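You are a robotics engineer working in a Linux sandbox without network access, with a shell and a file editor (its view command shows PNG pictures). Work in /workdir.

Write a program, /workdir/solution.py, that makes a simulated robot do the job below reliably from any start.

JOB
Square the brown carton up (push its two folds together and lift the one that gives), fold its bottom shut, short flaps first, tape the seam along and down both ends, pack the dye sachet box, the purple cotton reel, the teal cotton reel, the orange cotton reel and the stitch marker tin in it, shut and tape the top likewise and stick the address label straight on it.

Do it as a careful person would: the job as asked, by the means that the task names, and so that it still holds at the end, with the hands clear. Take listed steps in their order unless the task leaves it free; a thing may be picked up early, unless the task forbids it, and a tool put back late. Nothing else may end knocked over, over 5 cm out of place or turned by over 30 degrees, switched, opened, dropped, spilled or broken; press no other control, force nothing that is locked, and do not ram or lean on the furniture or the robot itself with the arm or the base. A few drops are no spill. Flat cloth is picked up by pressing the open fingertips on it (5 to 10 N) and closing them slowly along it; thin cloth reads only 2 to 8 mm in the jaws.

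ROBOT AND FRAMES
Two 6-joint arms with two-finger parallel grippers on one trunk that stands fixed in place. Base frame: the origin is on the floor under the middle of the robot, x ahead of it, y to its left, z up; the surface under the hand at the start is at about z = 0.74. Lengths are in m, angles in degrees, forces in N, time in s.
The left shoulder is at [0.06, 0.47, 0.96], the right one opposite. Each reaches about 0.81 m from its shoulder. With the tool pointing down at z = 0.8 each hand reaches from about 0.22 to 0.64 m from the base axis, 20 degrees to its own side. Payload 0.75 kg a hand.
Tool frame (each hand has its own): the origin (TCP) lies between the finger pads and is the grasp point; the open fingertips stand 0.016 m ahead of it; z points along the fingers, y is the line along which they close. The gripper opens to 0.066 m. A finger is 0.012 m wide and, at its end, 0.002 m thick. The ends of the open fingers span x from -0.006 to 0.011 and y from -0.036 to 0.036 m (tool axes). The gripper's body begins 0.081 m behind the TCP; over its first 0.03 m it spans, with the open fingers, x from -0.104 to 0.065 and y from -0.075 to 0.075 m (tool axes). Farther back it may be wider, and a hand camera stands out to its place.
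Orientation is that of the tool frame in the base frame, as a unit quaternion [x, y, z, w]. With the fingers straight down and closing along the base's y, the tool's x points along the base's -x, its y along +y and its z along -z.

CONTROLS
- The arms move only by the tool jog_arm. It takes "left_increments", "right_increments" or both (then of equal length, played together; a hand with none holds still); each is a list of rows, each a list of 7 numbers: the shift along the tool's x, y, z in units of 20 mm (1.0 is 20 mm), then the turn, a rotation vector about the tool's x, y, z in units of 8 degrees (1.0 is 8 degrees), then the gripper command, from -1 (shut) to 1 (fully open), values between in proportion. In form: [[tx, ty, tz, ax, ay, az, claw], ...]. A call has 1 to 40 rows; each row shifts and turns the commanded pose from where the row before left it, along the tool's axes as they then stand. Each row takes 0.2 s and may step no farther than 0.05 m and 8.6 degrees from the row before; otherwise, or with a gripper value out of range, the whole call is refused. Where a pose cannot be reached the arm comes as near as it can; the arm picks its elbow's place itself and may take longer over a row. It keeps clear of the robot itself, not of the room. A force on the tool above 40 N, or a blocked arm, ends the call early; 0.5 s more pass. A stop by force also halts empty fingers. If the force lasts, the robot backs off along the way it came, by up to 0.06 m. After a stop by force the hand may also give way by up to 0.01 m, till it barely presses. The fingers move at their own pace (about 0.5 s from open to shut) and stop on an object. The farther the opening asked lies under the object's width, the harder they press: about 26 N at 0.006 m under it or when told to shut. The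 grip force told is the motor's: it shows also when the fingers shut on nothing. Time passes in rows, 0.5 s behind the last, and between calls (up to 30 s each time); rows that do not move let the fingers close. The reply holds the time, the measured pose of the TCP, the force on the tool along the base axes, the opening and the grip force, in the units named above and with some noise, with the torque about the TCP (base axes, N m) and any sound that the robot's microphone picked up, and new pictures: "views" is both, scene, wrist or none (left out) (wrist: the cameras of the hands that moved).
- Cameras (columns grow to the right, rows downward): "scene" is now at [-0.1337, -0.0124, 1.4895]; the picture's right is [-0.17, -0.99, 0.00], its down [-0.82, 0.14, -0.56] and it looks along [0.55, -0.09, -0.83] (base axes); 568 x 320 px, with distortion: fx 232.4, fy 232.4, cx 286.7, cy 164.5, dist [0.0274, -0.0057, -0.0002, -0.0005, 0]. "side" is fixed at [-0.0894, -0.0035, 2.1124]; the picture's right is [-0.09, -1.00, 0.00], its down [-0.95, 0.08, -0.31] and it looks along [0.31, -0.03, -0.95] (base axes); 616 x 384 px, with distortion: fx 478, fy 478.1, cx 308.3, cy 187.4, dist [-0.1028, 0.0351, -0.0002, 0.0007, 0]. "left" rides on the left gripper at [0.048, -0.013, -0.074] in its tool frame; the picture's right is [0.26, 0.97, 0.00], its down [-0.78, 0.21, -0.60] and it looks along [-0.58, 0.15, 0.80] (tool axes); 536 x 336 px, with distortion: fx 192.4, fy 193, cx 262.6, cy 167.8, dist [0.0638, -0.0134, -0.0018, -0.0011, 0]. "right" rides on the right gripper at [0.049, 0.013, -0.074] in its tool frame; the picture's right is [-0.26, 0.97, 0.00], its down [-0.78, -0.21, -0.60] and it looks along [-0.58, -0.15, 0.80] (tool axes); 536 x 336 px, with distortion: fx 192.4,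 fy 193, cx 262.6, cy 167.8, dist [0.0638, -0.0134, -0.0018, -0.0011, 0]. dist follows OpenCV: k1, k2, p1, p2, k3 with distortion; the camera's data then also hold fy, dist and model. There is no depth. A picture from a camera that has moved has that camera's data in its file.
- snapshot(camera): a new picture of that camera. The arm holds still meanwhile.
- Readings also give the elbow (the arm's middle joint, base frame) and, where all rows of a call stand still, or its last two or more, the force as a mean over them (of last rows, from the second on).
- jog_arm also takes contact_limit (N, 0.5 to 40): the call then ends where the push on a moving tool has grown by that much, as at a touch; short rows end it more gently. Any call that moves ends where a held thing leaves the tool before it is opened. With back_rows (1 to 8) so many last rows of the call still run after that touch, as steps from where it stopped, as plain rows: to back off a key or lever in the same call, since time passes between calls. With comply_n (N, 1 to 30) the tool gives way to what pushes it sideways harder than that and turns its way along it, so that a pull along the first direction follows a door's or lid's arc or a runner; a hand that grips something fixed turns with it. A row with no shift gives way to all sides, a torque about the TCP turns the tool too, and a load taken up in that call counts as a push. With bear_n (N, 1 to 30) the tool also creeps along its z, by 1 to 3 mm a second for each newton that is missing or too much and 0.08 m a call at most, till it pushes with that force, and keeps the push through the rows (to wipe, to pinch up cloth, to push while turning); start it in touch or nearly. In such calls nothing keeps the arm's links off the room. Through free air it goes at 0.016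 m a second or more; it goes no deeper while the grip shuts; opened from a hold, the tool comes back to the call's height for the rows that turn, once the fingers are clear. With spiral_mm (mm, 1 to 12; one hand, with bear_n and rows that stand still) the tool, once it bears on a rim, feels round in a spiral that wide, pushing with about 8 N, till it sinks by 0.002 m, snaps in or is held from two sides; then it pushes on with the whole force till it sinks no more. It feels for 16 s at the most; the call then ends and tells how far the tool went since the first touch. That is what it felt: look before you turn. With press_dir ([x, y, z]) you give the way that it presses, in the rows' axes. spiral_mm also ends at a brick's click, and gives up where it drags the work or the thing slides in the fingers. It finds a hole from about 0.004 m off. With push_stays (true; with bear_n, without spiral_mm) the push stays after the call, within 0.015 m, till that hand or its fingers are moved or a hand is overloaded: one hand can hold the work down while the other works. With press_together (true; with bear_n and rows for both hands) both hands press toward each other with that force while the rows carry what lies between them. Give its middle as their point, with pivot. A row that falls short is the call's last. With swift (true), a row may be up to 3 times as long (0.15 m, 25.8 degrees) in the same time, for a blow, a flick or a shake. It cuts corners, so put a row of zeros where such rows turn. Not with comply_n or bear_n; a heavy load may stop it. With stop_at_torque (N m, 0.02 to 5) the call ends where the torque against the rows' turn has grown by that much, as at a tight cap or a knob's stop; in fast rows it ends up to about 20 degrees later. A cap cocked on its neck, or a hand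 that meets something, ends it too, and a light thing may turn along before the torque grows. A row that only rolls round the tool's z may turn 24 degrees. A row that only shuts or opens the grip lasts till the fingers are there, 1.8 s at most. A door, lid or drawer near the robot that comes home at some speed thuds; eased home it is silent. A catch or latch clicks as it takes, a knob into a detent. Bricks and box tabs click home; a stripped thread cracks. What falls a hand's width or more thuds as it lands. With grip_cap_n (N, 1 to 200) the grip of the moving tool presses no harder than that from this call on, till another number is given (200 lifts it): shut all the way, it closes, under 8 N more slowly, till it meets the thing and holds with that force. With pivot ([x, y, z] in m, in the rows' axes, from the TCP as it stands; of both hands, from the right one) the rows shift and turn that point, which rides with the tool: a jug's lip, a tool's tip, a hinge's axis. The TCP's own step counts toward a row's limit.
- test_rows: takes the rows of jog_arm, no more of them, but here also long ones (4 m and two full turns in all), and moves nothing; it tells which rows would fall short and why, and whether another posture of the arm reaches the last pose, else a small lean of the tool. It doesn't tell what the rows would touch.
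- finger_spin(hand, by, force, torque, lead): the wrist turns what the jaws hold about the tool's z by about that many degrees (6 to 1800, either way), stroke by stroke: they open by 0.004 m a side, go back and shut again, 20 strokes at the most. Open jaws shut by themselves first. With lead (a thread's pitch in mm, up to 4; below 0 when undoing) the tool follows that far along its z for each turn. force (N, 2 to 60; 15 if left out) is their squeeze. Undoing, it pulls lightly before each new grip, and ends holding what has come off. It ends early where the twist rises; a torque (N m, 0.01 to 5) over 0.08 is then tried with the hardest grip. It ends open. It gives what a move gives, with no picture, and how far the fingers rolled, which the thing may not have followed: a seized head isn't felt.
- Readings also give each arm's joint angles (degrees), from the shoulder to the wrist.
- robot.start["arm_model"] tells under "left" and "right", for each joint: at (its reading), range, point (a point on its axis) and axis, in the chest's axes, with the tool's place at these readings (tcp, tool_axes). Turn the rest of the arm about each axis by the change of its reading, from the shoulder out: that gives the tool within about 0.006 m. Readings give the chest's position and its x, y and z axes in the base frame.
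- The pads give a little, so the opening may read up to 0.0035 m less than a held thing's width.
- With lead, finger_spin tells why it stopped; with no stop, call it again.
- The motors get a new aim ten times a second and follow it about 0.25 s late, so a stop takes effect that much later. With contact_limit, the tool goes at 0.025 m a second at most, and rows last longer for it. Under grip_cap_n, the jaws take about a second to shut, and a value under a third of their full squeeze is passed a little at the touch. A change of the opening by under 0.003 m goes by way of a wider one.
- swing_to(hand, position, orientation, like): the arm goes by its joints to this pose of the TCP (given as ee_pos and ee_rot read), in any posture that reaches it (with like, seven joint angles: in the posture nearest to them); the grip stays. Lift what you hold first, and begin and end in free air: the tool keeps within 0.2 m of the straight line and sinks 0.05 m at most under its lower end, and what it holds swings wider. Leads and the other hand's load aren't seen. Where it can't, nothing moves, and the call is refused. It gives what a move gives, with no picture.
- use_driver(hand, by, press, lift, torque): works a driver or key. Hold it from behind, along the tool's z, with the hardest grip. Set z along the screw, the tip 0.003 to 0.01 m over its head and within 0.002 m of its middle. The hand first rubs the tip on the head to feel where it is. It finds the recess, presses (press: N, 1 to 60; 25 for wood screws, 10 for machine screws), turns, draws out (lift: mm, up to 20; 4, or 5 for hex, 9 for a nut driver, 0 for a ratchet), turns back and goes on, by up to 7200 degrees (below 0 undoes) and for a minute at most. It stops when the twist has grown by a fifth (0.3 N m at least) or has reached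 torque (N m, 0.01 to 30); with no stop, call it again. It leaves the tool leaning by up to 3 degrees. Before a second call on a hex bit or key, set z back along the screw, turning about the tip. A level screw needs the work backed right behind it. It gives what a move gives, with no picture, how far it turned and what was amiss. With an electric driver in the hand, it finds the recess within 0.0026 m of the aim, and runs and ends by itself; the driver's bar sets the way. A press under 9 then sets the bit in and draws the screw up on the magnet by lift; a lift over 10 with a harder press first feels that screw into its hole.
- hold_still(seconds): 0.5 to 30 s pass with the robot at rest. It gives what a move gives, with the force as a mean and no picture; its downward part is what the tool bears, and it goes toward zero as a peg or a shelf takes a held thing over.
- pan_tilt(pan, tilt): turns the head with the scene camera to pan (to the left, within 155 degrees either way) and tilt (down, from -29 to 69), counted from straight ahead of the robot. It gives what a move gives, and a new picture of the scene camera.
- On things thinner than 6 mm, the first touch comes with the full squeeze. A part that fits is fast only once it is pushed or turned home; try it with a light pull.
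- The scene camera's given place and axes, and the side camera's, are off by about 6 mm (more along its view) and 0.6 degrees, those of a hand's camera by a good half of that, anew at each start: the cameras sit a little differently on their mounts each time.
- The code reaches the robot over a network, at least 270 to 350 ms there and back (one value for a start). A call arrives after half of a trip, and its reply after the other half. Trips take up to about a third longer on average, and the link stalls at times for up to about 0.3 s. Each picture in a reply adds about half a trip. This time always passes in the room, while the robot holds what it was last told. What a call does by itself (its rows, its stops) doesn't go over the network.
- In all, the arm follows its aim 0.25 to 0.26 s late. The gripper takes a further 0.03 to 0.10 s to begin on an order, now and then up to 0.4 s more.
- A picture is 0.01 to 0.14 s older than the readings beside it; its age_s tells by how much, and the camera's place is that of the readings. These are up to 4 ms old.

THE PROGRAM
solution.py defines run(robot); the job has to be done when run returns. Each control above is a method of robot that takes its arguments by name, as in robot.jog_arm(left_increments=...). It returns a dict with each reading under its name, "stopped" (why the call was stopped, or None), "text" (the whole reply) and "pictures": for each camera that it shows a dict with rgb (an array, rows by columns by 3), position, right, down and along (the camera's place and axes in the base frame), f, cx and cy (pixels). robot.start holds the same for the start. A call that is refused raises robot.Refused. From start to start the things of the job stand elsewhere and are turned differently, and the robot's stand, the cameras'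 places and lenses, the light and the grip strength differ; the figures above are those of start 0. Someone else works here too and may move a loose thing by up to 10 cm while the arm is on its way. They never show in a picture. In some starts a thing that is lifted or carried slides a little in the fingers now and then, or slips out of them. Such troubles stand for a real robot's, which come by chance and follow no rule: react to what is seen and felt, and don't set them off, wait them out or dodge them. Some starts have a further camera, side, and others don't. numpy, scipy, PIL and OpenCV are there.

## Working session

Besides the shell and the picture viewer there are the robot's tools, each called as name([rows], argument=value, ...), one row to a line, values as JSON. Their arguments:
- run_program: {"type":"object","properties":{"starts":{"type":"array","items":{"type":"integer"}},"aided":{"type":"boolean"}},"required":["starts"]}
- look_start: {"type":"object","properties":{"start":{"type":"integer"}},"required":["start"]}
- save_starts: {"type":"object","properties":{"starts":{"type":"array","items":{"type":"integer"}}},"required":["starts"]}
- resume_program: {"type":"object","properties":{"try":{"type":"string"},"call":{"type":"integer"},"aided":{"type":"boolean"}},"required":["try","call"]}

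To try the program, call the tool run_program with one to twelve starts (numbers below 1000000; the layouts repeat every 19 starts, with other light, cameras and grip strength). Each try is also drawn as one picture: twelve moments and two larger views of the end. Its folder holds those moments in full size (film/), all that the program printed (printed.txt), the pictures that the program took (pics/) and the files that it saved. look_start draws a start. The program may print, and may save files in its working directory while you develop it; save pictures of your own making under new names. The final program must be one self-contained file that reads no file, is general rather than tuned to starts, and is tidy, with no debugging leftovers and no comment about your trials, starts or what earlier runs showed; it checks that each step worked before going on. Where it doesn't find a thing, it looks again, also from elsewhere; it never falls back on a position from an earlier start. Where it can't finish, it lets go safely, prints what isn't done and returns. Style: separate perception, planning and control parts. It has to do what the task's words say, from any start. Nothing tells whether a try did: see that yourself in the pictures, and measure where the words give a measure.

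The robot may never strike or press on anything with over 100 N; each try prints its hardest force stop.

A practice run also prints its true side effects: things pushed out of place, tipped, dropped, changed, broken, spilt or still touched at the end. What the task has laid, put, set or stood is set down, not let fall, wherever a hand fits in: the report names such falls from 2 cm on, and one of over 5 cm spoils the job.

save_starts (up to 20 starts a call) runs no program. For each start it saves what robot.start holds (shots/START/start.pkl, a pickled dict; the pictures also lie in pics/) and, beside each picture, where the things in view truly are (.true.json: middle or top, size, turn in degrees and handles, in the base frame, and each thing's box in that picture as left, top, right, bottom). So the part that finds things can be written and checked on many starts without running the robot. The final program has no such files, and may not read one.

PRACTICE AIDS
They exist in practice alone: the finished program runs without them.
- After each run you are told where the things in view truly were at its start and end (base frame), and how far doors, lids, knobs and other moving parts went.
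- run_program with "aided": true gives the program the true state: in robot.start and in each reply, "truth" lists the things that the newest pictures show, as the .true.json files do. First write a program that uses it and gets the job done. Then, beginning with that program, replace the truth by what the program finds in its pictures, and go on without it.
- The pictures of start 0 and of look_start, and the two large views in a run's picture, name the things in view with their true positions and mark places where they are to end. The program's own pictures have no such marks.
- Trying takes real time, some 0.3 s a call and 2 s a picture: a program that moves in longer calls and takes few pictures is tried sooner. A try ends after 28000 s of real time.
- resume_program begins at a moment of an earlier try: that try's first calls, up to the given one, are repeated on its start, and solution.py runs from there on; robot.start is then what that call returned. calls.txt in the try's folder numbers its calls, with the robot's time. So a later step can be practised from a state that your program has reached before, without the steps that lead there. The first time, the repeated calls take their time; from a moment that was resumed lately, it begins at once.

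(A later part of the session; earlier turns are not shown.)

```bash
cd /workdir && sed -n 290,340p dev/src/5_job.py; cat dev/src/4_control.py
```

```text
            eyes = apply(carton.pose, grid((along,), (0, 0.03, -0.03), (0.24, 0.27)))
            self.travel(left=lookout("left", origin(carton.pose), eyes, self.obstacles(), arms.goal("left").pose))
            shots.append(self.look("left"))
        packed = bulks({other: slot(carton, other) for other in self.used})
        place = find_inside(shots, name, carton, packed)
        say("   inside", name, place is not None and (apply(inverse(carton.pose), origin(place)).round(3), round(find.score, 2)))  #DEV
        if place is None:
            return False
        ways = taking_out(name, place, toppled(shots[0], name, place), packed + carton.sides(), self.taken_from[name], self.obstacles())
        if ways is None:
            print(f"The {name} has fallen into the carton, and cannot be set down afresh.")
            self.used.append(name)
            return True
        down, aside = ways
        self.approach({"left": [Goal(pose, opening=ITEMS[name][1] + 0.012) for pose in down[:-1]]})
        arms.move(GENTLE, left=down[-1])
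        self.places[name] = self.taken_from[name]
        self.take("left", name, ITEM_LOAD, [shift(z=0.01) @ down[-1]])
        self.holds["left"] = replace(self.holds["left"], way=aside)
        arms.move(CAREFUL, left=down[-2::-1])
        self.put_back("left")
        return True

    def make_room(self):
        """Moves the things that are in the way of the work, or that could not be taken for packing."""
        for _ in range(3 * len(ITEMS) if self.stations else 0):
            upright = self.carton.lower == SHUT
            open_carton = self.carton if upright else standing_carton(self.stations.pack, SHUT).with_flaps(long=SPREAD)
            busy = self.stations.busy(self.carton.bed() if self.carton.lying else None)
            transfer = Clearing(busy, self.table, self.carton.bulk(), open_carton.bulk()).next_transfer(self.places)
            if transfer is None:
                return
            name, side = transfer.name, transfer.side
            self.travel(**{other: HOME[other] for other in SIDES if other != side})
            self.pick(side, name, transfer.tilt)
            pose, _ = item_grasp(side, name, transfer.spot, transfer.tilt, self.obstacles())
            self.holds[side] = Hold(name, transfer.spot, [shift(z=0.06) @ pose, pose])
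            self.put_back(side)

    def pack(self, name):
        arms = self.arms
        if name not in self.used:
            self.travel(right=HOME["right"])
            self.pick("left", name, SLOTS[name][4])
            way = packing_way(self.carton, name)
            self.set_down("left", way, ITEMS[name][1] + 0.008)
            self.used.append(name)
            arms.move(STEADY, left=way[1])
            arms.move(STEADY, left=Goal(way[0], opening=FULL_OPENING))
            self.look("left")  #DEV
            say("   ", [(t["name"][:6], np.round(apply(inverse(self.carton.pose), np.array(t["centre"])) * 1000 + (0, 0, 52)).astype(int).tolist(), t.get("tilt")) for t in self.arms.robot.last.get("truth", []) if t["name"] in self.used[-1:]])  #DEV


# ======================================================================================
# Control
# ======================================================================================

# The joints are soft: degrees by which they give way under the arm's own weight, under
# friction, and for each newton metre that the tool exerts.
SAG = np.array([0.0, 1.68, 1.8, 5.9, 1.14, 0.0])
FRICTION = np.array([0.16, 0.21, 0.17, 0.17, 0.14, 0.12])
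LOAD_FRICTION = np.array([0.0, 0.97, 0.71, 0.0, 1.3, 0.0])
SOFTNESS = np.array([0.74, 0.2, 0.2, 0.7, 0.3, 4.0])

ROW_SHIFT, ROW_TURN, CALL_ROWS = 0.02, 8.0, 40
LONGEST_ROW = (0.048, 8.3)


def lever(axes, points, place, force):
    """The torque about each joint of a force at a place."""
    return np.sum(np.cross(place - points, force) * axes, axis=1)


class Hand:
    """One arm: where it is meant to be, and the command that brings its soft joints there.

    The offsets of its joints hold everywhere. The trim, found by its readings, and the bias,
    found by touch, hold for the work at hand.
    """

    def __init__(self, side):
        self.side = side
        self.offsets = np.zeros(6)
        self.goal = None
        self.joints = None
        self.commanded = None
        self.sense = np.zeros(6)
        self.trim = np.zeros(6)
        self.bias = np.zeros(3)
        self.load = None

    def yield_of(self, joints, goal):
        """Degrees by which each joint stays behind its command, and its band of friction."""
        pose, axes, points = chain(self.side, joints)
        weight = (1.155 * lever(axes, points, points[2], -Z) * (np.arange(6) < 2)
                  + 0.064 * lever(axes, points, points[3], -Z)
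                  + lever(axes, points, points[3] + 0.1 * pose[:3, 2], -Z))
        torque = lever(axes, points, apply(pose, goal.contact), goal.push)
        if self.load is not None:
            torque += lever(axes, points, apply(pose, self.load.centre), self.load.weight * Z)
        return SOFTNESS * torque - SAG * weight, FRICTION + LOAD_FRICTION * np.abs(weight)

    def command(self, goal):
        """Makes a goal the present one and returns the pose to command for it."""
        joints = joints_for(self.side, goal.pose)
        self.sense = np.clip(self.sense + 5 * (joints - self.joints), -1, 1)
        self.goal, self.joints = goal, joints
        behind, friction = self.yield_of(joints, goal)
        return shift(*self.bias) @ tool_pose(self.side, joints - self.offsets + behind + self.sense * friction + self.trim)


class Arms:
    """Moves both arms along paths of goals, given in true base coordinates."""

    def __init__(self, robot):
        self.robot = robot
        self.reading = robot.start
        self.hands = {side: Hand(side) for side in SIDES}
        self.sounds = []
        for side, hand in self.hands.items():
            hand.goal = Goal(self.pose(side), opening=FULL_OPENING)
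            self._adopt_reading(side)

    # ---- Readings

    def read_pose(self, side):
        pose = shift(*self.reading[f"{side}_ee_pos"])
        pose[:3, :3] = Rotation.from_quat(self.reading[f"{side}_ee_rot"]).as_matrix()
        return pose

    def pose(self, side):
        """Where the TCP truly is."""
        hand = self.hands[side]
        return shift(*-hand.bias) @ tool_pose(side, joints_for(side, self.read_pose(side)) + hand.offsets)

    def goal(self, side):
        return self.hands[side].goal

    def opening(self, side):
        return self.reading[f"{side}_opening"]

    def slack(self):
        """How much nearer to the middle between them the hands are than their goals."""
        return (apart(*(self.goal(side).pose for side in SIDES))[0] - apart(*map(self.pose, SIDES))[0]) / 2

    def snapshot(self, camera):
        """A new picture, and the joint readings of the arm that carries its camera."""
        reply = self.robot.snapshot(camera=camera)
        joints = joints_for(camera, self.read_pose(camera)) if camera in SIDES else None
        return reply["pictures"][camera], joints

    # ---- Moves

    def turn_head(self, pan, tilt):
        self._call(self.robot.pan_tilt, pan=pan, tilt=tilt)

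    def wait(self, seconds):
        self._call(self.robot.hold_still, seconds=seconds)

    def swing(self, side, pose):
        """Lets the robot find its own way through free air to a pose."""
        hand = self.hands[side]
        hand.joints, hand.sense, hand.trim = joints_for(side, pose), np.zeros(6), np.zeros(6)
        target = hand.command(Goal(pose, opening=hand.goal.opening))
        self._call(self.robot.swing_to, hand=side, position=origin(target).tolist(),
                   orientation=Rotation.from_matrix(target[:3, :3]).as_quat().tolist(),
                   like=np.insert(hand.joints, 2, 0.0).tolist())
        hand.commanded = target

    def move(self, pace=BRISK, **paths):
        """Moves one hand or both in straight lines through the given goals or poses."""
        self._play(straight_rows({side: self.goal(side) for side in paths}, {side: goals_of(side, path) for side, path in paths.items()}, pace))

    def travel(self, obstacles, **poses):
        """Moves one hand or both by their joints, round the obstacles and a hand that stays."""
        for side, hand in self.hands.items():
            if side in poses:
                hand.trim, hand.bias = np.zeros(6), np.zeros(3)
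            else:
                obstacles = obstacles + hand_bulk(hand.goal.pose) + (hand.load.bulk(hand.goal.pose) if hand.load else [])
        self._play({side: joint_rows(side, self.goal(side), within_reach(side, pose), obstacles, self.hands[side].load)
                    for side, pose in poses.items()})

    def grip(self, rows=4, **openings):
        self._play({side: [replace(self.goal(side), opening=opening)] * rows for side, opening in openings.items()})

    def settle(self, *sides):
        """Trims the commands of hands in free air until they read as being at their goals."""
        for _ in range(3):
            off = [side for side in sides if apart(self.pose(side), self.goal(side).pose)[0] > 0.0025]
            if not off:
                return
            for side in off:
                hand = self.hands[side]
                error = np.clip(hand.joints - joints_for(side, self.pose(side)), -1.5, 1.5)
                hand.trim += error
                hand.sense = np.where(np.abs(error) > 0.12, np.sign(error), hand.sense)
            self._play({side: [self.goal(side)] * 2 for side in off})

    def touch(self, **goals):
        """Lowers the hands till they stop following, and takes their goals to be at that height."""
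        for side in goals:
            self.hands[side].bias = 0.004 * Z
        self.move(GENTLE, **goals)
        free = list(goals)
        for _ in range(8):
            heights = {side: origin(self.read_pose(side))[2] for side in free}
            for side in free:
                self.hands[side].bias -= 0.0025 * Z
            self._play({side: [self.goal(side)] for side in free})
            free = [side for side in free if heights[side] - origin(self.read_pose(side))[2] > 0.001]
            if not free:
                break
        else:
            raise Failure("the fingers did not meet what they were to touch")
        for side in goals:
            hand = self.hands[side]
            hand.bias = min((hand.bias + origin(self.pose(side)) - origin(hand.goal.pose))[2], 0.006) * Z
        say("      touch", *(f"{side[0]} {1000 * self.hands[side].bias[2]:.1f}" for side in goals))  #DEV

    def _adopt_reading(self, side):
        """Takes the pose that a hand reads as its goal and command."""
        hand = self.hands[side]
        hand.bias = np.zeros(3)
        hand.goal = Goal(self.pose(side), opening=hand.goal.opening)
        hand.joints, hand.commanded = joints_for(side, hand.goal.pose), self.read_pose(side)
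        hand.sense, hand.trim = np.zeros(6), np.zeros(6)

    def _call(self, control, **arguments):
        try:
            self.reading = control(**arguments)
        except self.robot.Refused as refusal:
            raise Unreachable(f"the robot refused a move ({refusal})") from refusal
        for line in self.reading["text"].splitlines():
            if line.startswith("heard:"):
                self.sounds += [sound.strip() for sound in line[len("heard:"):].split(",")]

    def _play(self, rows):
        """Plays one goal per row for each hand, split further where the robot's limits ask for it."""
        for side, goals in rows.items():
            check_path(side, [goal.pose for goal in goals], self.hands[side].joints)
        increments = {side: [] for side in rows}
        for index in range(max(map(len, rows.values()))):
            goals = {side: path[min(index, len(path) - 1)] for side, path in rows.items()}
            spans = {side: (self.hands[side].commanded, self.hands[side].command(goal)) for side, goal in goals.items()}
            parts = int(max(np.max(np.divide(apart(*span), LONGEST_ROW)) for span in spans.values())) + 1
            for side, (start, end) in spans.items():
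                stops = [blend(start, end, part / parts) for part in range(parts + 1)]
                for step in (inverse(a) @ b for a, b in itertools.pairwise(stops)):
                    claw = np.clip(2 * goals[side].opening / FULL_OPENING - 1, -1, 1)
                    increments[side].append([*origin(step) / ROW_SHIFT, *twist(step) / ROW_TURN, claw])
                self.hands[side].commanded = end
        for first in range(0, len(increments[next(iter(rows))]), CALL_ROWS):
            self._call(self.robot.jog_arm, **{f"{side}_increments": np.array(table[first:first + CALL_ROWS]).tolist()
                                              for side, table in increments.items()})
            if self.reading["stopped"] or "out of reach" in self.reading["text"]:
                self._recover()

    def _recover(self):
        """After a move that ended early, makes both hands stay where they are."""
        reason = self.reading["stopped"] or "a pose was out of reach"
        for side in SIDES:
            self._adopt_reading(side)
        for side in SIDES:
            try:
                self.swing(side, self.goal(side).pose)
            except Unreachable:
                self._adopt_reading(side)
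        raise Failure(reason.split(";")[0])
```

```bash
cd /workdir && sed -n 1,470p dev/src/3_planning.py
```

```text
# ======================================================================================
# Planning
# ======================================================================================

# The longest step and the largest turn of one row.
BRISK, STEADY, CAREFUL, GENTLE = (0.035, 7.0), (0.015, 5.0), (0.01, 3.0), (0.006, 3.0)
DOWN = aimed((0, 0, 0), -Z, -X)
HOVER = 0.11
HOME = {side: shift(0.3, 0.58 * OUTWARD[side], 1.06) @ DOWN for side in SIDES}


@dataclass(frozen=True)
class Goal:
    """A TCP pose, the force to exert there at a point of the tool frame, and the opening.

    An opening of None keeps the one before.
    """
    pose: np.ndarray
    push: np.ndarray = field(default_factory=lambda: np.zeros(3))
    contact: np.ndarray = field(default_factory=lambda: np.zeros(3))
    opening: float | None = None

    def within(self, frame):
        """The goal in the base frame, if it is given in this frame."""
        return replace(self, pose=frame @ self.pose, push=frame[:3, :3] @ self.push)


@dataclass(frozen=True)
class Load:
    """A held thing: its weight, and its centre and outline in the tool frame."""
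    weight: float
    centre: np.ndarray
    points: np.ndarray

    def bulk(self, pose):
        """Small blocks on the outline, with the tool at a pose."""
        return [Box(pose @ shift(*point), np.full(3, 0.012)) for point in self.points]


# ---- Paths ---------------------------------------------------------------------------

def path_margin(side, poses):
    """The least joint margin along a path; negative also where a joint would have to wrap round."""
    joints = np.array([joints_for(side, pose) for pose in poses])
    if len(joints) > 1 and np.abs(np.diff(joints, axis=0)).max() > 180:
        return -180.0
    return min(joint_margin(row) for row in joints)


def check_path(side, poses, start_joints):
    """Raises unless the arm can follow the poses; it may come back from beyond its range."""
    allowed = min(0.0, joint_margin(start_joints) - 1)
    if path_margin(side, poses) < allowed or np.abs(joints_for(side, poses[0]) - start_joints).max() > 180:
        raise Unreachable(f"the {side} arm cannot reach {np.round(origin(poses[-1]), 2)}")


def goals_of(side, path):
    """A goal or a pose, or a list of them, as a list of goals."""
    goals = [goal if isinstance(goal, Goal) else Goal(goal) for goal in (path if isinstance(path, list) else [path])]
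    return [replace(goal, pose=within_reach(side, goal.pose)) for goal in goals]


def straight_rows(starts, paths, pace):
    """One goal per row along straight lines; the hands pass their goals together."""
    rows = {side: [] for side in paths}
    now = dict(starts)
    for index in range(max(map(len, paths.values()))):
        ends = {}
        for side, path in paths.items():
            end = path[min(index, len(path) - 1)]
            ends[side] = replace(end, opening=now[side].opening) if end.opening is None else end
        count = int(max(max(*np.divide(apart(now[side].pose, end.pose), pace), length(end.push - now[side].push) / 3)
                        for side, end in ends.items())) + 1
        for side, end in ends.items():
            start = now[side]
            rows[side] += [replace(end, pose=blend(start.pose, end.pose, share),
                                   push=start.push + share * (end.push - start.push),
                                   contact=end.contact if end.push.any() else start.contact)
                           for share in np.arange(1, count + 1) / count]
        now = ends
    return rows


def clearance(points, obstacles):
    return min(box.distance(points).min() for box in obstacles)


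DETOURS = sorted(grid((0, -15, 15, -35, 35), (0, -8, -16, -28, -42, 12), (0, -15, 15, 35), (0,), (0, -30, 30), (0,)),
                 key=lambda detour: length(detour * (1, 1, 1, 1, 0.6, 1)))


def joint_path(side, first, last, obstacles, outline):
    """Joint angles from first to last, with the least detour that keeps the arm off the obstacles."""
    def room(joints):
        points = arm_points(side, joints, outline)
        return np.array([box.distance(points).min() for box in obstacles])

    shares = np.linspace(0, 1, 8 + int(np.abs(last - first).max() / 8))[:, None]
    wanted = np.minimum(0.035, np.minimum(room(first) + 0.06 * shares, room(last) + 0.06 * (1 - shares)) - 0.006)
    low, high = np.min([JOINT_RANGE[0] + (0, 0, 12, 0, 0, 0), first, last], axis=0), np.max([JOINT_RANGE[1], first, last], axis=0)
    best, least = None, 0.025
    order = list(range(1, len(shares) - 1))
    for detour in DETOURS:
        path = np.clip(first + shares * (last - first) + np.minimum(1, 4 * np.minimum(shares, 1 - shares)) * detour, low, high)
        lack = 0.0
        for index in list(order):
            lack = max(lack, np.max(wanted[index] - room(path[index])))
            if lack >= least:
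                order.sort(key=lambda other: abs(other - index))
                break
        else:
            best, least = path, lack - 0.002
            if least <= 0:
                break
    if best is None:
        raise Unreachable(f"the {side} arm has no free way to {np.round(origin(tool_pose(side, last)), 2)}")
    say("      lack", round(least + 0.002, 3)) if least > 0.005 else None  #DEV
    return best


def joint_rows(side, start, pose, obstacles, load=None):
    """One goal per row along a free way in the joints' space."""
    outline = hand_points() if load is None else np.vstack([hand_points(), load.points])
    path = joint_path(side, joints_for(side, start.pose), joints_for(side, pose), obstacles, outline)
    poses = [tool_pose(side, joints) for joints in path]
    times = np.cumsum([0] + [np.max(np.divide(apart(a, b), BRISK)) for a, b in itertools.pairwise(poses)])
    ticks = np.linspace(0, times[-1], int(times[-1]) + 2)[1:-1]
    rows = np.column_stack([np.interp(ticks, times, column) for column in path.T])
    return [Goal(step, opening=start.opening) for step in [tool_pose(side, joints) for joints in rows] + [pose]]


def viewpoint(side, eye, target, roll):
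    """The TCP pose with the hand's camera at eye, looking at target, rolled about that line."""
    sight = aimed(eye, np.asarray(target) - eye, X + 0.01 * Y) @ turn(Z, roll)
    return sight @ inverse(aimed(CAMERA_PLACE[side], CAMERA_AXIS[side], -X))


def calibration_poses(side, target, count=8):
    """Poses that see the target from postures as different as may be, in an order with short ways."""
    poses = []
    for x, y, z, roll in grid((0.2, 0.28, 0.36), (-0.06, 0.04, 0.14, 0.24), (0.98, 1.06), range(0, 360, 30)):
        pose = viewpoint(side, np.array([x, target[1] + y * OUTWARD[side], z]), target, roll)
        hand, joints = apply(pose, hand_points()), joints_for(side, pose)
        easy = joint_margin(joints) > 12 and joints[2] < 135 and abs(joints[3]) < 110
        if easy and hand[:, 2].min() > 0.89 and hand[:, 0].max() < 0.5:
            poses.append(pose)
    if len(poses) < count:
        raise Unreachable(f"the {side} hand cannot look at the carton")
    joints = np.array([joints_for(side, pose) for pose in poses]) * (1, 1, 1, 1, 1, 0.5)
    home = joints_for(side, HOME[side]) * (1, 1, 1, 1, 1, 0.5)
    chosen = [np.argmin(length(joints - home))]
    while len(chosen) < count:
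        chosen.append(np.argmax(length(joints[:, None] - joints[chosen]).min(axis=1)))
    order = min(itertools.permutations(chosen),
                key=lambda way: np.abs(np.diff([home, *joints[list(way)], home], axis=0)).max(axis=1).sum())
    return [poses[index] for index in order]


def lookout(side, target, eyes, obstacles, near=None):
    """The pose nearest to near that sees the target from the first of the eyes that allows one."""
    near = joints_for(side, HOME[side] if near is None else near)
    for eye in eyes:
        poses = [viewpoint(side, np.array(eye, float), target, roll) for roll in range(0, 360, 15)]
        poses = [pose for pose in poses if joint_margin(joints_for(side, pose)) > 3
                 and clearance(apply(pose, hand_points()), obstacles) > 0.02]
        if poses:
            return min(poses, key=lambda pose: length(joints_for(side, pose) - near))
    raise Unreachable(f"the {side} hand cannot look at {np.round(target, 2)}")


# ---- Handling the carton with both hands ---------------------------------------------
# The left hand works at the carton's -x end, the right one at its +x end.

def both(goal_at, stages):
    """A path for each hand: goal_at(end, *stage) for all stages, where end is -1 or 1."""
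    return {side: [goal_at(-OUTWARD[side], *stage) for stage in stages] for side in SIDES}


def between(first, second, count):
    return [blend(first, second, share) for share in np.arange(1, count + 1) / count]


def edge_goal(point, inward, tilt, push):
    """The open fingertips side by side, tilted from straight down towards inward; level, they end on the point."""
    edge = np.array([FINGER_WIDTH / 2 * (1 if tilt > 90 else -1), 0, FINGERTIP])
    point = point - edge[0] * Z
    pose = aimed(point, sin(tilt) * inward - cos(tilt) * Z, -cos(tilt) * inward - sin(tilt) * Z) @ shift(*-edge)
    return Goal(pose, push, edge, FULL_OPENING)


def press_goal(frame, point, inward, lean, force):
    """The open fingertips side by side on something level."""
    pose = fingertips(point + FINGER_WIDTH / 2 * sin(lean) * Z, sin(lean) * inward - cos(lean) * Z, -inward)
    return Goal(pose, -force * Z, FINGERTIP * Z, FULL_OPENING).within(frame)


def flat_pull(middle, goal):
    """Where shut fingers press on the flat carton to draw a frame on its middle towards a goal, and the motion to expect.

    Drawn off its middle it turns as it goes. The turn comes first; a later pull can make up for the way.
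    """
    wanted, weight, gyration = inverse(middle) @ goal, 0.3, 0.112
    points = grid(np.linspace(-0.11, 0.11, 23), np.linspace(-0.04, 0.04, 17), (0,))
    turning = np.cross(Z, points) / gyration**2
    lack, ease = np.radians(heading(wanted)) - turning @ origin(wanted), weight**-2 + length(turning)**2
    best = np.argmin(np.abs(lack) / np.sqrt(ease) + 0.02 * length(points))
    way = origin(wanted) + turning[best] * lack[best] / ease[best]
    return middle @ shift(*points[best]), middle @ placed(*way, np.degrees(turning[best] @ way)) @ inverse(middle)


def sliding_goals(start, goal, above, opening):
    """The right hand comes from above, presses on the carton and draws a frame on its top from start to goal.

    Returns the goals of the approach, the touch, the drag and the way up.
    """
    def goal_at(frame, height, force, drag=0.0):
        press = press_goal(frame, height * Z, -X, 14, force)
        return replace(press, push=press.push + drag * unit(origin(goal) - origin(start)), opening=opening)

    return ([goal_at(start, above, 0), goal_at(start, 0.015, 0)], [goal_at(start, 0, 0)],
            [goal_at(start, 0, 10), goal_at(start, 0, 10, 5), goal_at(goal, 0, 10, 5), goal_at(goal, 0, 10), goal_at(goal, 0.012, 0)],
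            [goal_at(goal, above, 0)])


SHOVE = 0.01


def fold_goals(bed, stages):
    """Holds the two outer folds of the lying tube.

    A stage gives the skew, how far the lower long wall is raised about the fold that stays on the
    table, the left hand's tilt, the squeeze, how far each hand stays out from its fold, and how far both stay above.
    The left hand bears on the table, where its fingers would jam if they slid, so the right one shoves the
    tube against them. It stays nearly upright, or its fold would slide up the fingers.
    """
    def goal_at(end, skew, raised, tilt, force, gaps=(0.0, 0.0), lift=0.0):
        pivot = np.array([HALF_LENGTH - CARD, 0, CARD])
        folds = {-1: pivot + 2 * (HALF_LENGTH - CARD) * (sin(raised) * Z - cos(raised) * X),
                 1: pivot + 2 * (HALF_WIDTH - CARD) * (sin(skew - raised) * Z + cos(skew - raised) * X)}
        if end > 0:
            tilt, above = np.interp(skew, (50, 135), (14, 25)), np.interp(skew, (20, 50), (-0.003, -0.005))
        else:
            above = np.interp(tilt, (45, 85), (0, 0.005))
        point = folds[end] + end * gaps[end > 0] * X + (lift + above) * Z
        point[2] = max(point[2], FINGER_WIDTH * sin(tilt) + lift) - FINGER_WIDTH / 2
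        weight = (2 + 0.2 * force) * Z * (end < 0 and raised == 0 and force > 0)
        return edge_goal(point, -end * X, tilt, force * unit(folds[-end] - folds[end]) - weight).within(bed @ shift(-SHOVE))
    return both(goal_at, stages)


def unfolding(skew):
    """The stages that come down beside the folds, touch the table, squeeze, and open the tube from a skew.

    Card springs back, so they go well beyond square.
    """
    tilt = np.interp(skew, (20, 35, 50, 85), (14, 20, 30, 45))
    wide, tight = (0.0, SHOVE + 0.015), (0.0, -0.005)
    bend = [(10, 0, 14, 12, tight), (10, 0, 14, 19, tight), (20, 0, 14, 14), (35, 0, 20, 9), (50, 0, 30, 6),
            (75, 8, 50, 4), (100, 26, 75, 3), (130, 43, 90, 3), (139, 47, 90, 2)]
    return ([(0, 0, tilt, 0, wide, lift) for lift in (0.06, 0.009)], [(0, 0, tilt, 0, wide)],
            [(skew, 0, tilt, 0, wide), (skew, 0, tilt, 0, tight), (skew, 0, tilt, np.interp(skew, (20, 75), (12, 4)), tight)],
            [stage for stage in bend if stage[0] > skew + 5])


FOLD_LEAVE = [(115, 24, 75, 2), (98, 4, 52, 1), (85, 0, 45, 0, (0.012, 0.012), 0.01), (85, 0, 45, 0, (0.025, 0.035), 0.06)]


def wall_goals(stages, slack=0.0):
    """Presses the half-open fingertips on the middles of both short walls, which are felt to lie slack farther in.

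    A stage gives the frame in the tube's middle, the hands' tilt in it, their squeeze and their gap.
    """
    def goal_at(end, frame, tilt, force, gap=0.0):
        return replace(edge_goal(end * (HALF_LENGTH + gap - slack) * X, -end * X, tilt, -end * force * X), opening=0.036).within(frame)
    return both(goal_at, stages)


def turning_over(start, goal, tilts, roll, force):
    """Takes the tube by its short walls, rolls it in the air and sets it down.

    Start and goal are the frames of the grip, with the hands' tilts in them. Returns the stages
    of five parts: approach, squeeze, lift and roll, lower, let go.
    """
    unrolled = shift(*np.array([0.34, goal[1, 3], 0.98]) - origin(goal)) @ goal @ turn(X, roll)
    approach = [(shift(z=0.05) @ start, tilts[0], 0, 0.02), (start, tilts[0], 0, 0.013)]
    squeeze = [(start, tilts[0], 0), (start, tilts[0], force), (shift(z=0.02) @ start, tilts[0], force)]
    lifted = shift(z=0.1) @ start
    carry = [(shift(z=0.04) @ frame, tilts[0], force) for frame in [lifted] + between(lifted, unrolled, 6)]
    carry += [(unrolled @ turn(X, -angle), 90, force) for angle in np.linspace(0, roll, 7)]
    lower = [(shift(z=height) @ goal, tilts[1], force) for height in (0.07, 0.015)]
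    release = [(goal, tilts[1], force), (goal, tilts[1], 0), (goal, tilts[1], 0, 0.03), (shift(z=0.06) @ goal, tilts[1], 0, 0.045)]
    return approach, squeeze, carry, lower, release


def standing_up(lying, standing):
    """The open tube shears easily, so it is squeezed lightly, and along a line that tends to square it."""
    grip = turn(X, -90) @ turn(Y, (lying.skew - 90) / 8)
    return turning_over(lying.pose @ grip, standing.pose @ grip, (65, 90), 90, 6)


def turning_upright(bottom_up, upright):
    return turning_over(bottom_up.pose @ shift(z=-0.012), upright.pose @ shift(z=0.012) @ turn(X, 180), (50, 130), 180, 12)


PINCH_OPENING = 0.058


def short_flap_goals(stages):
    """Straddles both short walls from above.

    A stage gives the rim's frame, how far the middle between the fingertips is inside of and above
    the flap's hinge, and the opening.
    """
    def goal_at(end, rim, inside, height, opening):
        point = (end * (HALF_LENGTH - CARD - inside), 0.01, height)
        return Goal(fingertips(point, sin(10) * Y - cos(10) * Z, -Y), opening=opening).within(rim)
    return both(goal_at, stages)


def short_flap_fold(rim):
    """The inner fingers sweep the flaps in and down; pinched flat to the walls, they stay folded.

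    Returns the stages of the approach, the sweep and the pinch.
    """
    sweep = [(-0.03, 0.04), (0, 0.04), (0.02, 0.034), (0.034, 0.018), (0.04, -0.002), (0.032, -0.027)]
    return ([(rim, -0.075, height, PINCH_OPENING) for height in (0.09, 0.04)],
            [(rim, inside - PINCH_OPENING / 2, height, PINCH_OPENING) for inside, height in sweep],
            [(rim, 0.002, -0.027, opening) for opening in (0.05, 0.04, 0.03, 0.02, 0.01, 0, 0, 0)])


def short_flap_carry(rim, goal):
    """Returns the stages that carry the pinched carton to another rim frame, and that let it go there."""
    lifted = [shift(z=0.015) @ frame for frame in [rim] + between(rim, goal, 10)]
    return ([(frame, 0.002, -0.027, 0) for frame in lifted + [goal]],
            [(goal, 0.002, -0.027, opening) for opening in (0.033, 0.05, 0.05)] + [(goal, 0.002, 0.03, 0.05), (goal, -0.06, 0.04, 0.05)])


FLAP_REACH = 0.057


def long_flap_place(inward, angle, reach):
    """A point in the middle plane of a long flap, and the way that it goes when the flap is folded in."""
    hinge = -(HALF_WIDTH - CARD / 2) * inward - CARD / 2 * Z
    return hinge + reach * (cos(angle) * Z + sin(angle) * inward), cos(angle) * inward - sin(angle) * Z


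def long_flap_goals(rim, stages):
    """Pushes both long flaps in with the open fingertips: the left hand the one at +y.

    A stage gives the flaps' angle, the force on them, and how far the fingertips stay off the flaps
    and beyond their usual place on them.
    """
    def goal_at(end, angle, force, gap=0.0, beyond=0.0):
        point, normal = long_flap_place(end * Y, angle, FLAP_REACH + beyond)
        lean = 44 - 12 * end
        pose = fingertips(point - (0.0055 + gap) * normal + 0.6 * end * beyond * X, sin(lean) * end * Y - cos(lean) * Z, -end * Y)
        return Goal(pose, force * normal, FINGERTIP * Z, FULL_OPENING).within(rim)
    return both(goal_at, stages)


def spreading_goals(rim, stages):
    """Pushes both long flaps out with the shut fingertips, the left hand the one at -y; the stages are as above."""
    def goal_at(end, angle, force, gap=0.0, beyond=0.0):
        point, normal = long_flap_place(-end * Y, angle, FLAP_REACH + beyond)
        pose = fingertips(point + (0.0055 + gap) * normal, -0.2 * end * Y - 0.45 * end * X - Z, -end * Y)
        return Goal(pose, -force * normal, FINGERTIP * Z, 0.0).within(rim)
    return both(goal_at, stages)


def creasing_force(angle, rest=0.0):
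    """What it takes to bend a long flap from where it rests to an angle."""
    return 0.008 * min(abs(angle - rest), 8 + 0.39 * abs(angle)) / FLAP_REACH


def long_flap_fold(start):
    """The stages of the approach to flaps that stand at the start angle, of the fold, and of the way back."""
    return ([(start, 0, 0.04, 0.05), (start, 0, 0.02)],
            [(angle, creasing_force(angle, start)) for angle in np.linspace(start, 90, 14)],
            [(angle, creasing_force(max(angle, 45), 45)) for angle in range(83, 20, -10)] + [(20, 0, 0.05, 0.04)])


SPREAD = -37


def long_flap_spread():
    """The like stages for bending the upright flaps out, to make room for the hand that packs."""
    return ([(0, 0, 0.01, 0.06), (0, 0, 0.01, 0.008)],
            [(angle, creasing_force(angle), 0, 0.008 * (1 + angle / 80)) for angle in np.linspace(0, -80, 11)],
            [(angle, creasing_force(min(angle, -42), -42)) for angle in range(-72, -20, 10)] + [(-22, 0, 0, 0.06)])


# ---- Picking and packing -------------------------------------------------------------

# Where each thing goes: along and across the carton from its middle, the height of what it stands on, and
# the hand's turn and tilt. All keep to the middle, since the short flaps sweep through the ends when they are folded.
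SLOTS = {"dye sachet box": (-0.029, -0.031, 0.005, -90, -16), "purple cotton reel": (0.026, -0.043, 0.005, -90, -20),
         "teal cotton reel": (0.022, 0.012, 0.005, 68, -10), "orange cotton reel": (-0.022, 0.043, 0.005, 108, -20),
         "stitch marker tin": (0.0, 0.0275, 0.006 + REEL[2], 90, -12)}
ITEM_LOAD = Load(0.3, np.zeros(3), grid((-0.04, 0.04), (-0.025, 0.025), (0.04,)))


def item_grip(name, tilt, lean=0.0):
    """The TCP's pose in a thing's frame: from above, across its width, tilted about the line between the fingers."""
    return shift(z=max(ITEMS[name][2] - 0.018, 0.01)) @ DOWN @ turn(Y, tilt) @ turn(X, lean) @ shift(z=-FINGERTIP)


def grasp_turns(name, lying):
    """The turns of the hand at which a thing can be taken."""
    return range(0, 360, 180 if name in TURNS else 90 if lying else 15)


def hover(pose):
    """Where the hand's camera has a thing in view before it is taken."""
    return pose @ shift(z=-HOVER)


def wide_enough(name):
    """The opening with which the fingers go round a thing."""
    return min(ITEMS[name][1] + 0.016, FULL_OPENING)


def grasp_ease(side, pose, opening, obstacles):
    """1 or more where a hand has room enough to come, take a thing and lift it; negative where it cannot."""
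    margin = path_margin(side, [hover(pose), pose, shift(z=0.06) @ pose])
    if margin < 0:
        return margin
    hand = hand_points(opening)
    passed = np.vstack([apply(step, hand) for step in (pose, pose @ shift(z=-0.03), hover(pose), shift(z=0.03) @ pose, shift(z=0.06) @ pose)])
    above_table = apply(pose, hand[hand[:, 2] < -0.04])[:, 2].min() - TABLE - 0.006
    return min(min(clearance(passed, obstacles), above_table) / 0.006, margin / 4)


def item_grasp(side, name, place, tilt, obstacles, lying=False):
    """The pose that takes a thing with the most room for a hand and its joints, and its ease."""
    poses = [place @ turn(Z, yaw) @ item_grip(name, tilt) for yaw in grasp_turns(name, lying)]
    return max(((pose, min(grasp_ease(side, pose, wide_enough(name), obstacles), 4)) for pose in poses),
               key=lambda entry: entry[1] - abs(joints_for(side, entry[0])[5]) / 400)


def slot(carton, name):
    along, across, height, yaw, _ = SLOTS[name]
    return carton.pose @ placed(along, across, height - WALL / 2 - CARD / 2, yaw)


def packing_way(carton, name):
    """The poses that take a thing from above the flaps down to its slot."""
    along, _, height, _, tilt = SLOTS[name]
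    pose = slot(carton, name) @ item_grip(name, tilt)
    entry = apply(turn(Z, heading(carton.pose)), (min(0, -0.02 - along), 0, WALL + FLAP + 0.012 - height))
    return [shift(*entry) @ pose, shift(z=0.06) @ pose, pose]


def taking_out(name, place, lying, inside, spot, outside):
    """The ways down to a thing in the carton and to a spot for it on the table; None if there is no room.

    For a reel on its side, lying is its place. The hand may lean sideways to keep off the flaps.
    """
    best, least = None, -0.003
    hand = hand_points(ITEMS[name][1] + 0.012)
    for tilt in TILTS:
        pose, ease = item_grasp("left", name, spot, tilt, outside)
        for yaw, lean in grid(grasp_turns(name, lying is not None) if ease > 0.5 else (), (0, -7, 7, -14, 14)):
            grasp = (place if lying is None else lying) @ turn(Z, yaw) @ item_grip(name, tilt, lean)
            down = [grasp @ shift(z=-back) for back in (0.18, 0.1, 0.06, 0.03, 0)]
            room = min(clearance(np.vstack([apply(step, hand) for step in down]), inside), 0.008) - abs(lean) / 5000
            if room > least and path_margin("left", down) > 0:
                best, least = (down, [shift(z=0.06) @ pose, pose]), room
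    say("      take out room", round(least, 4))  #DEV
```

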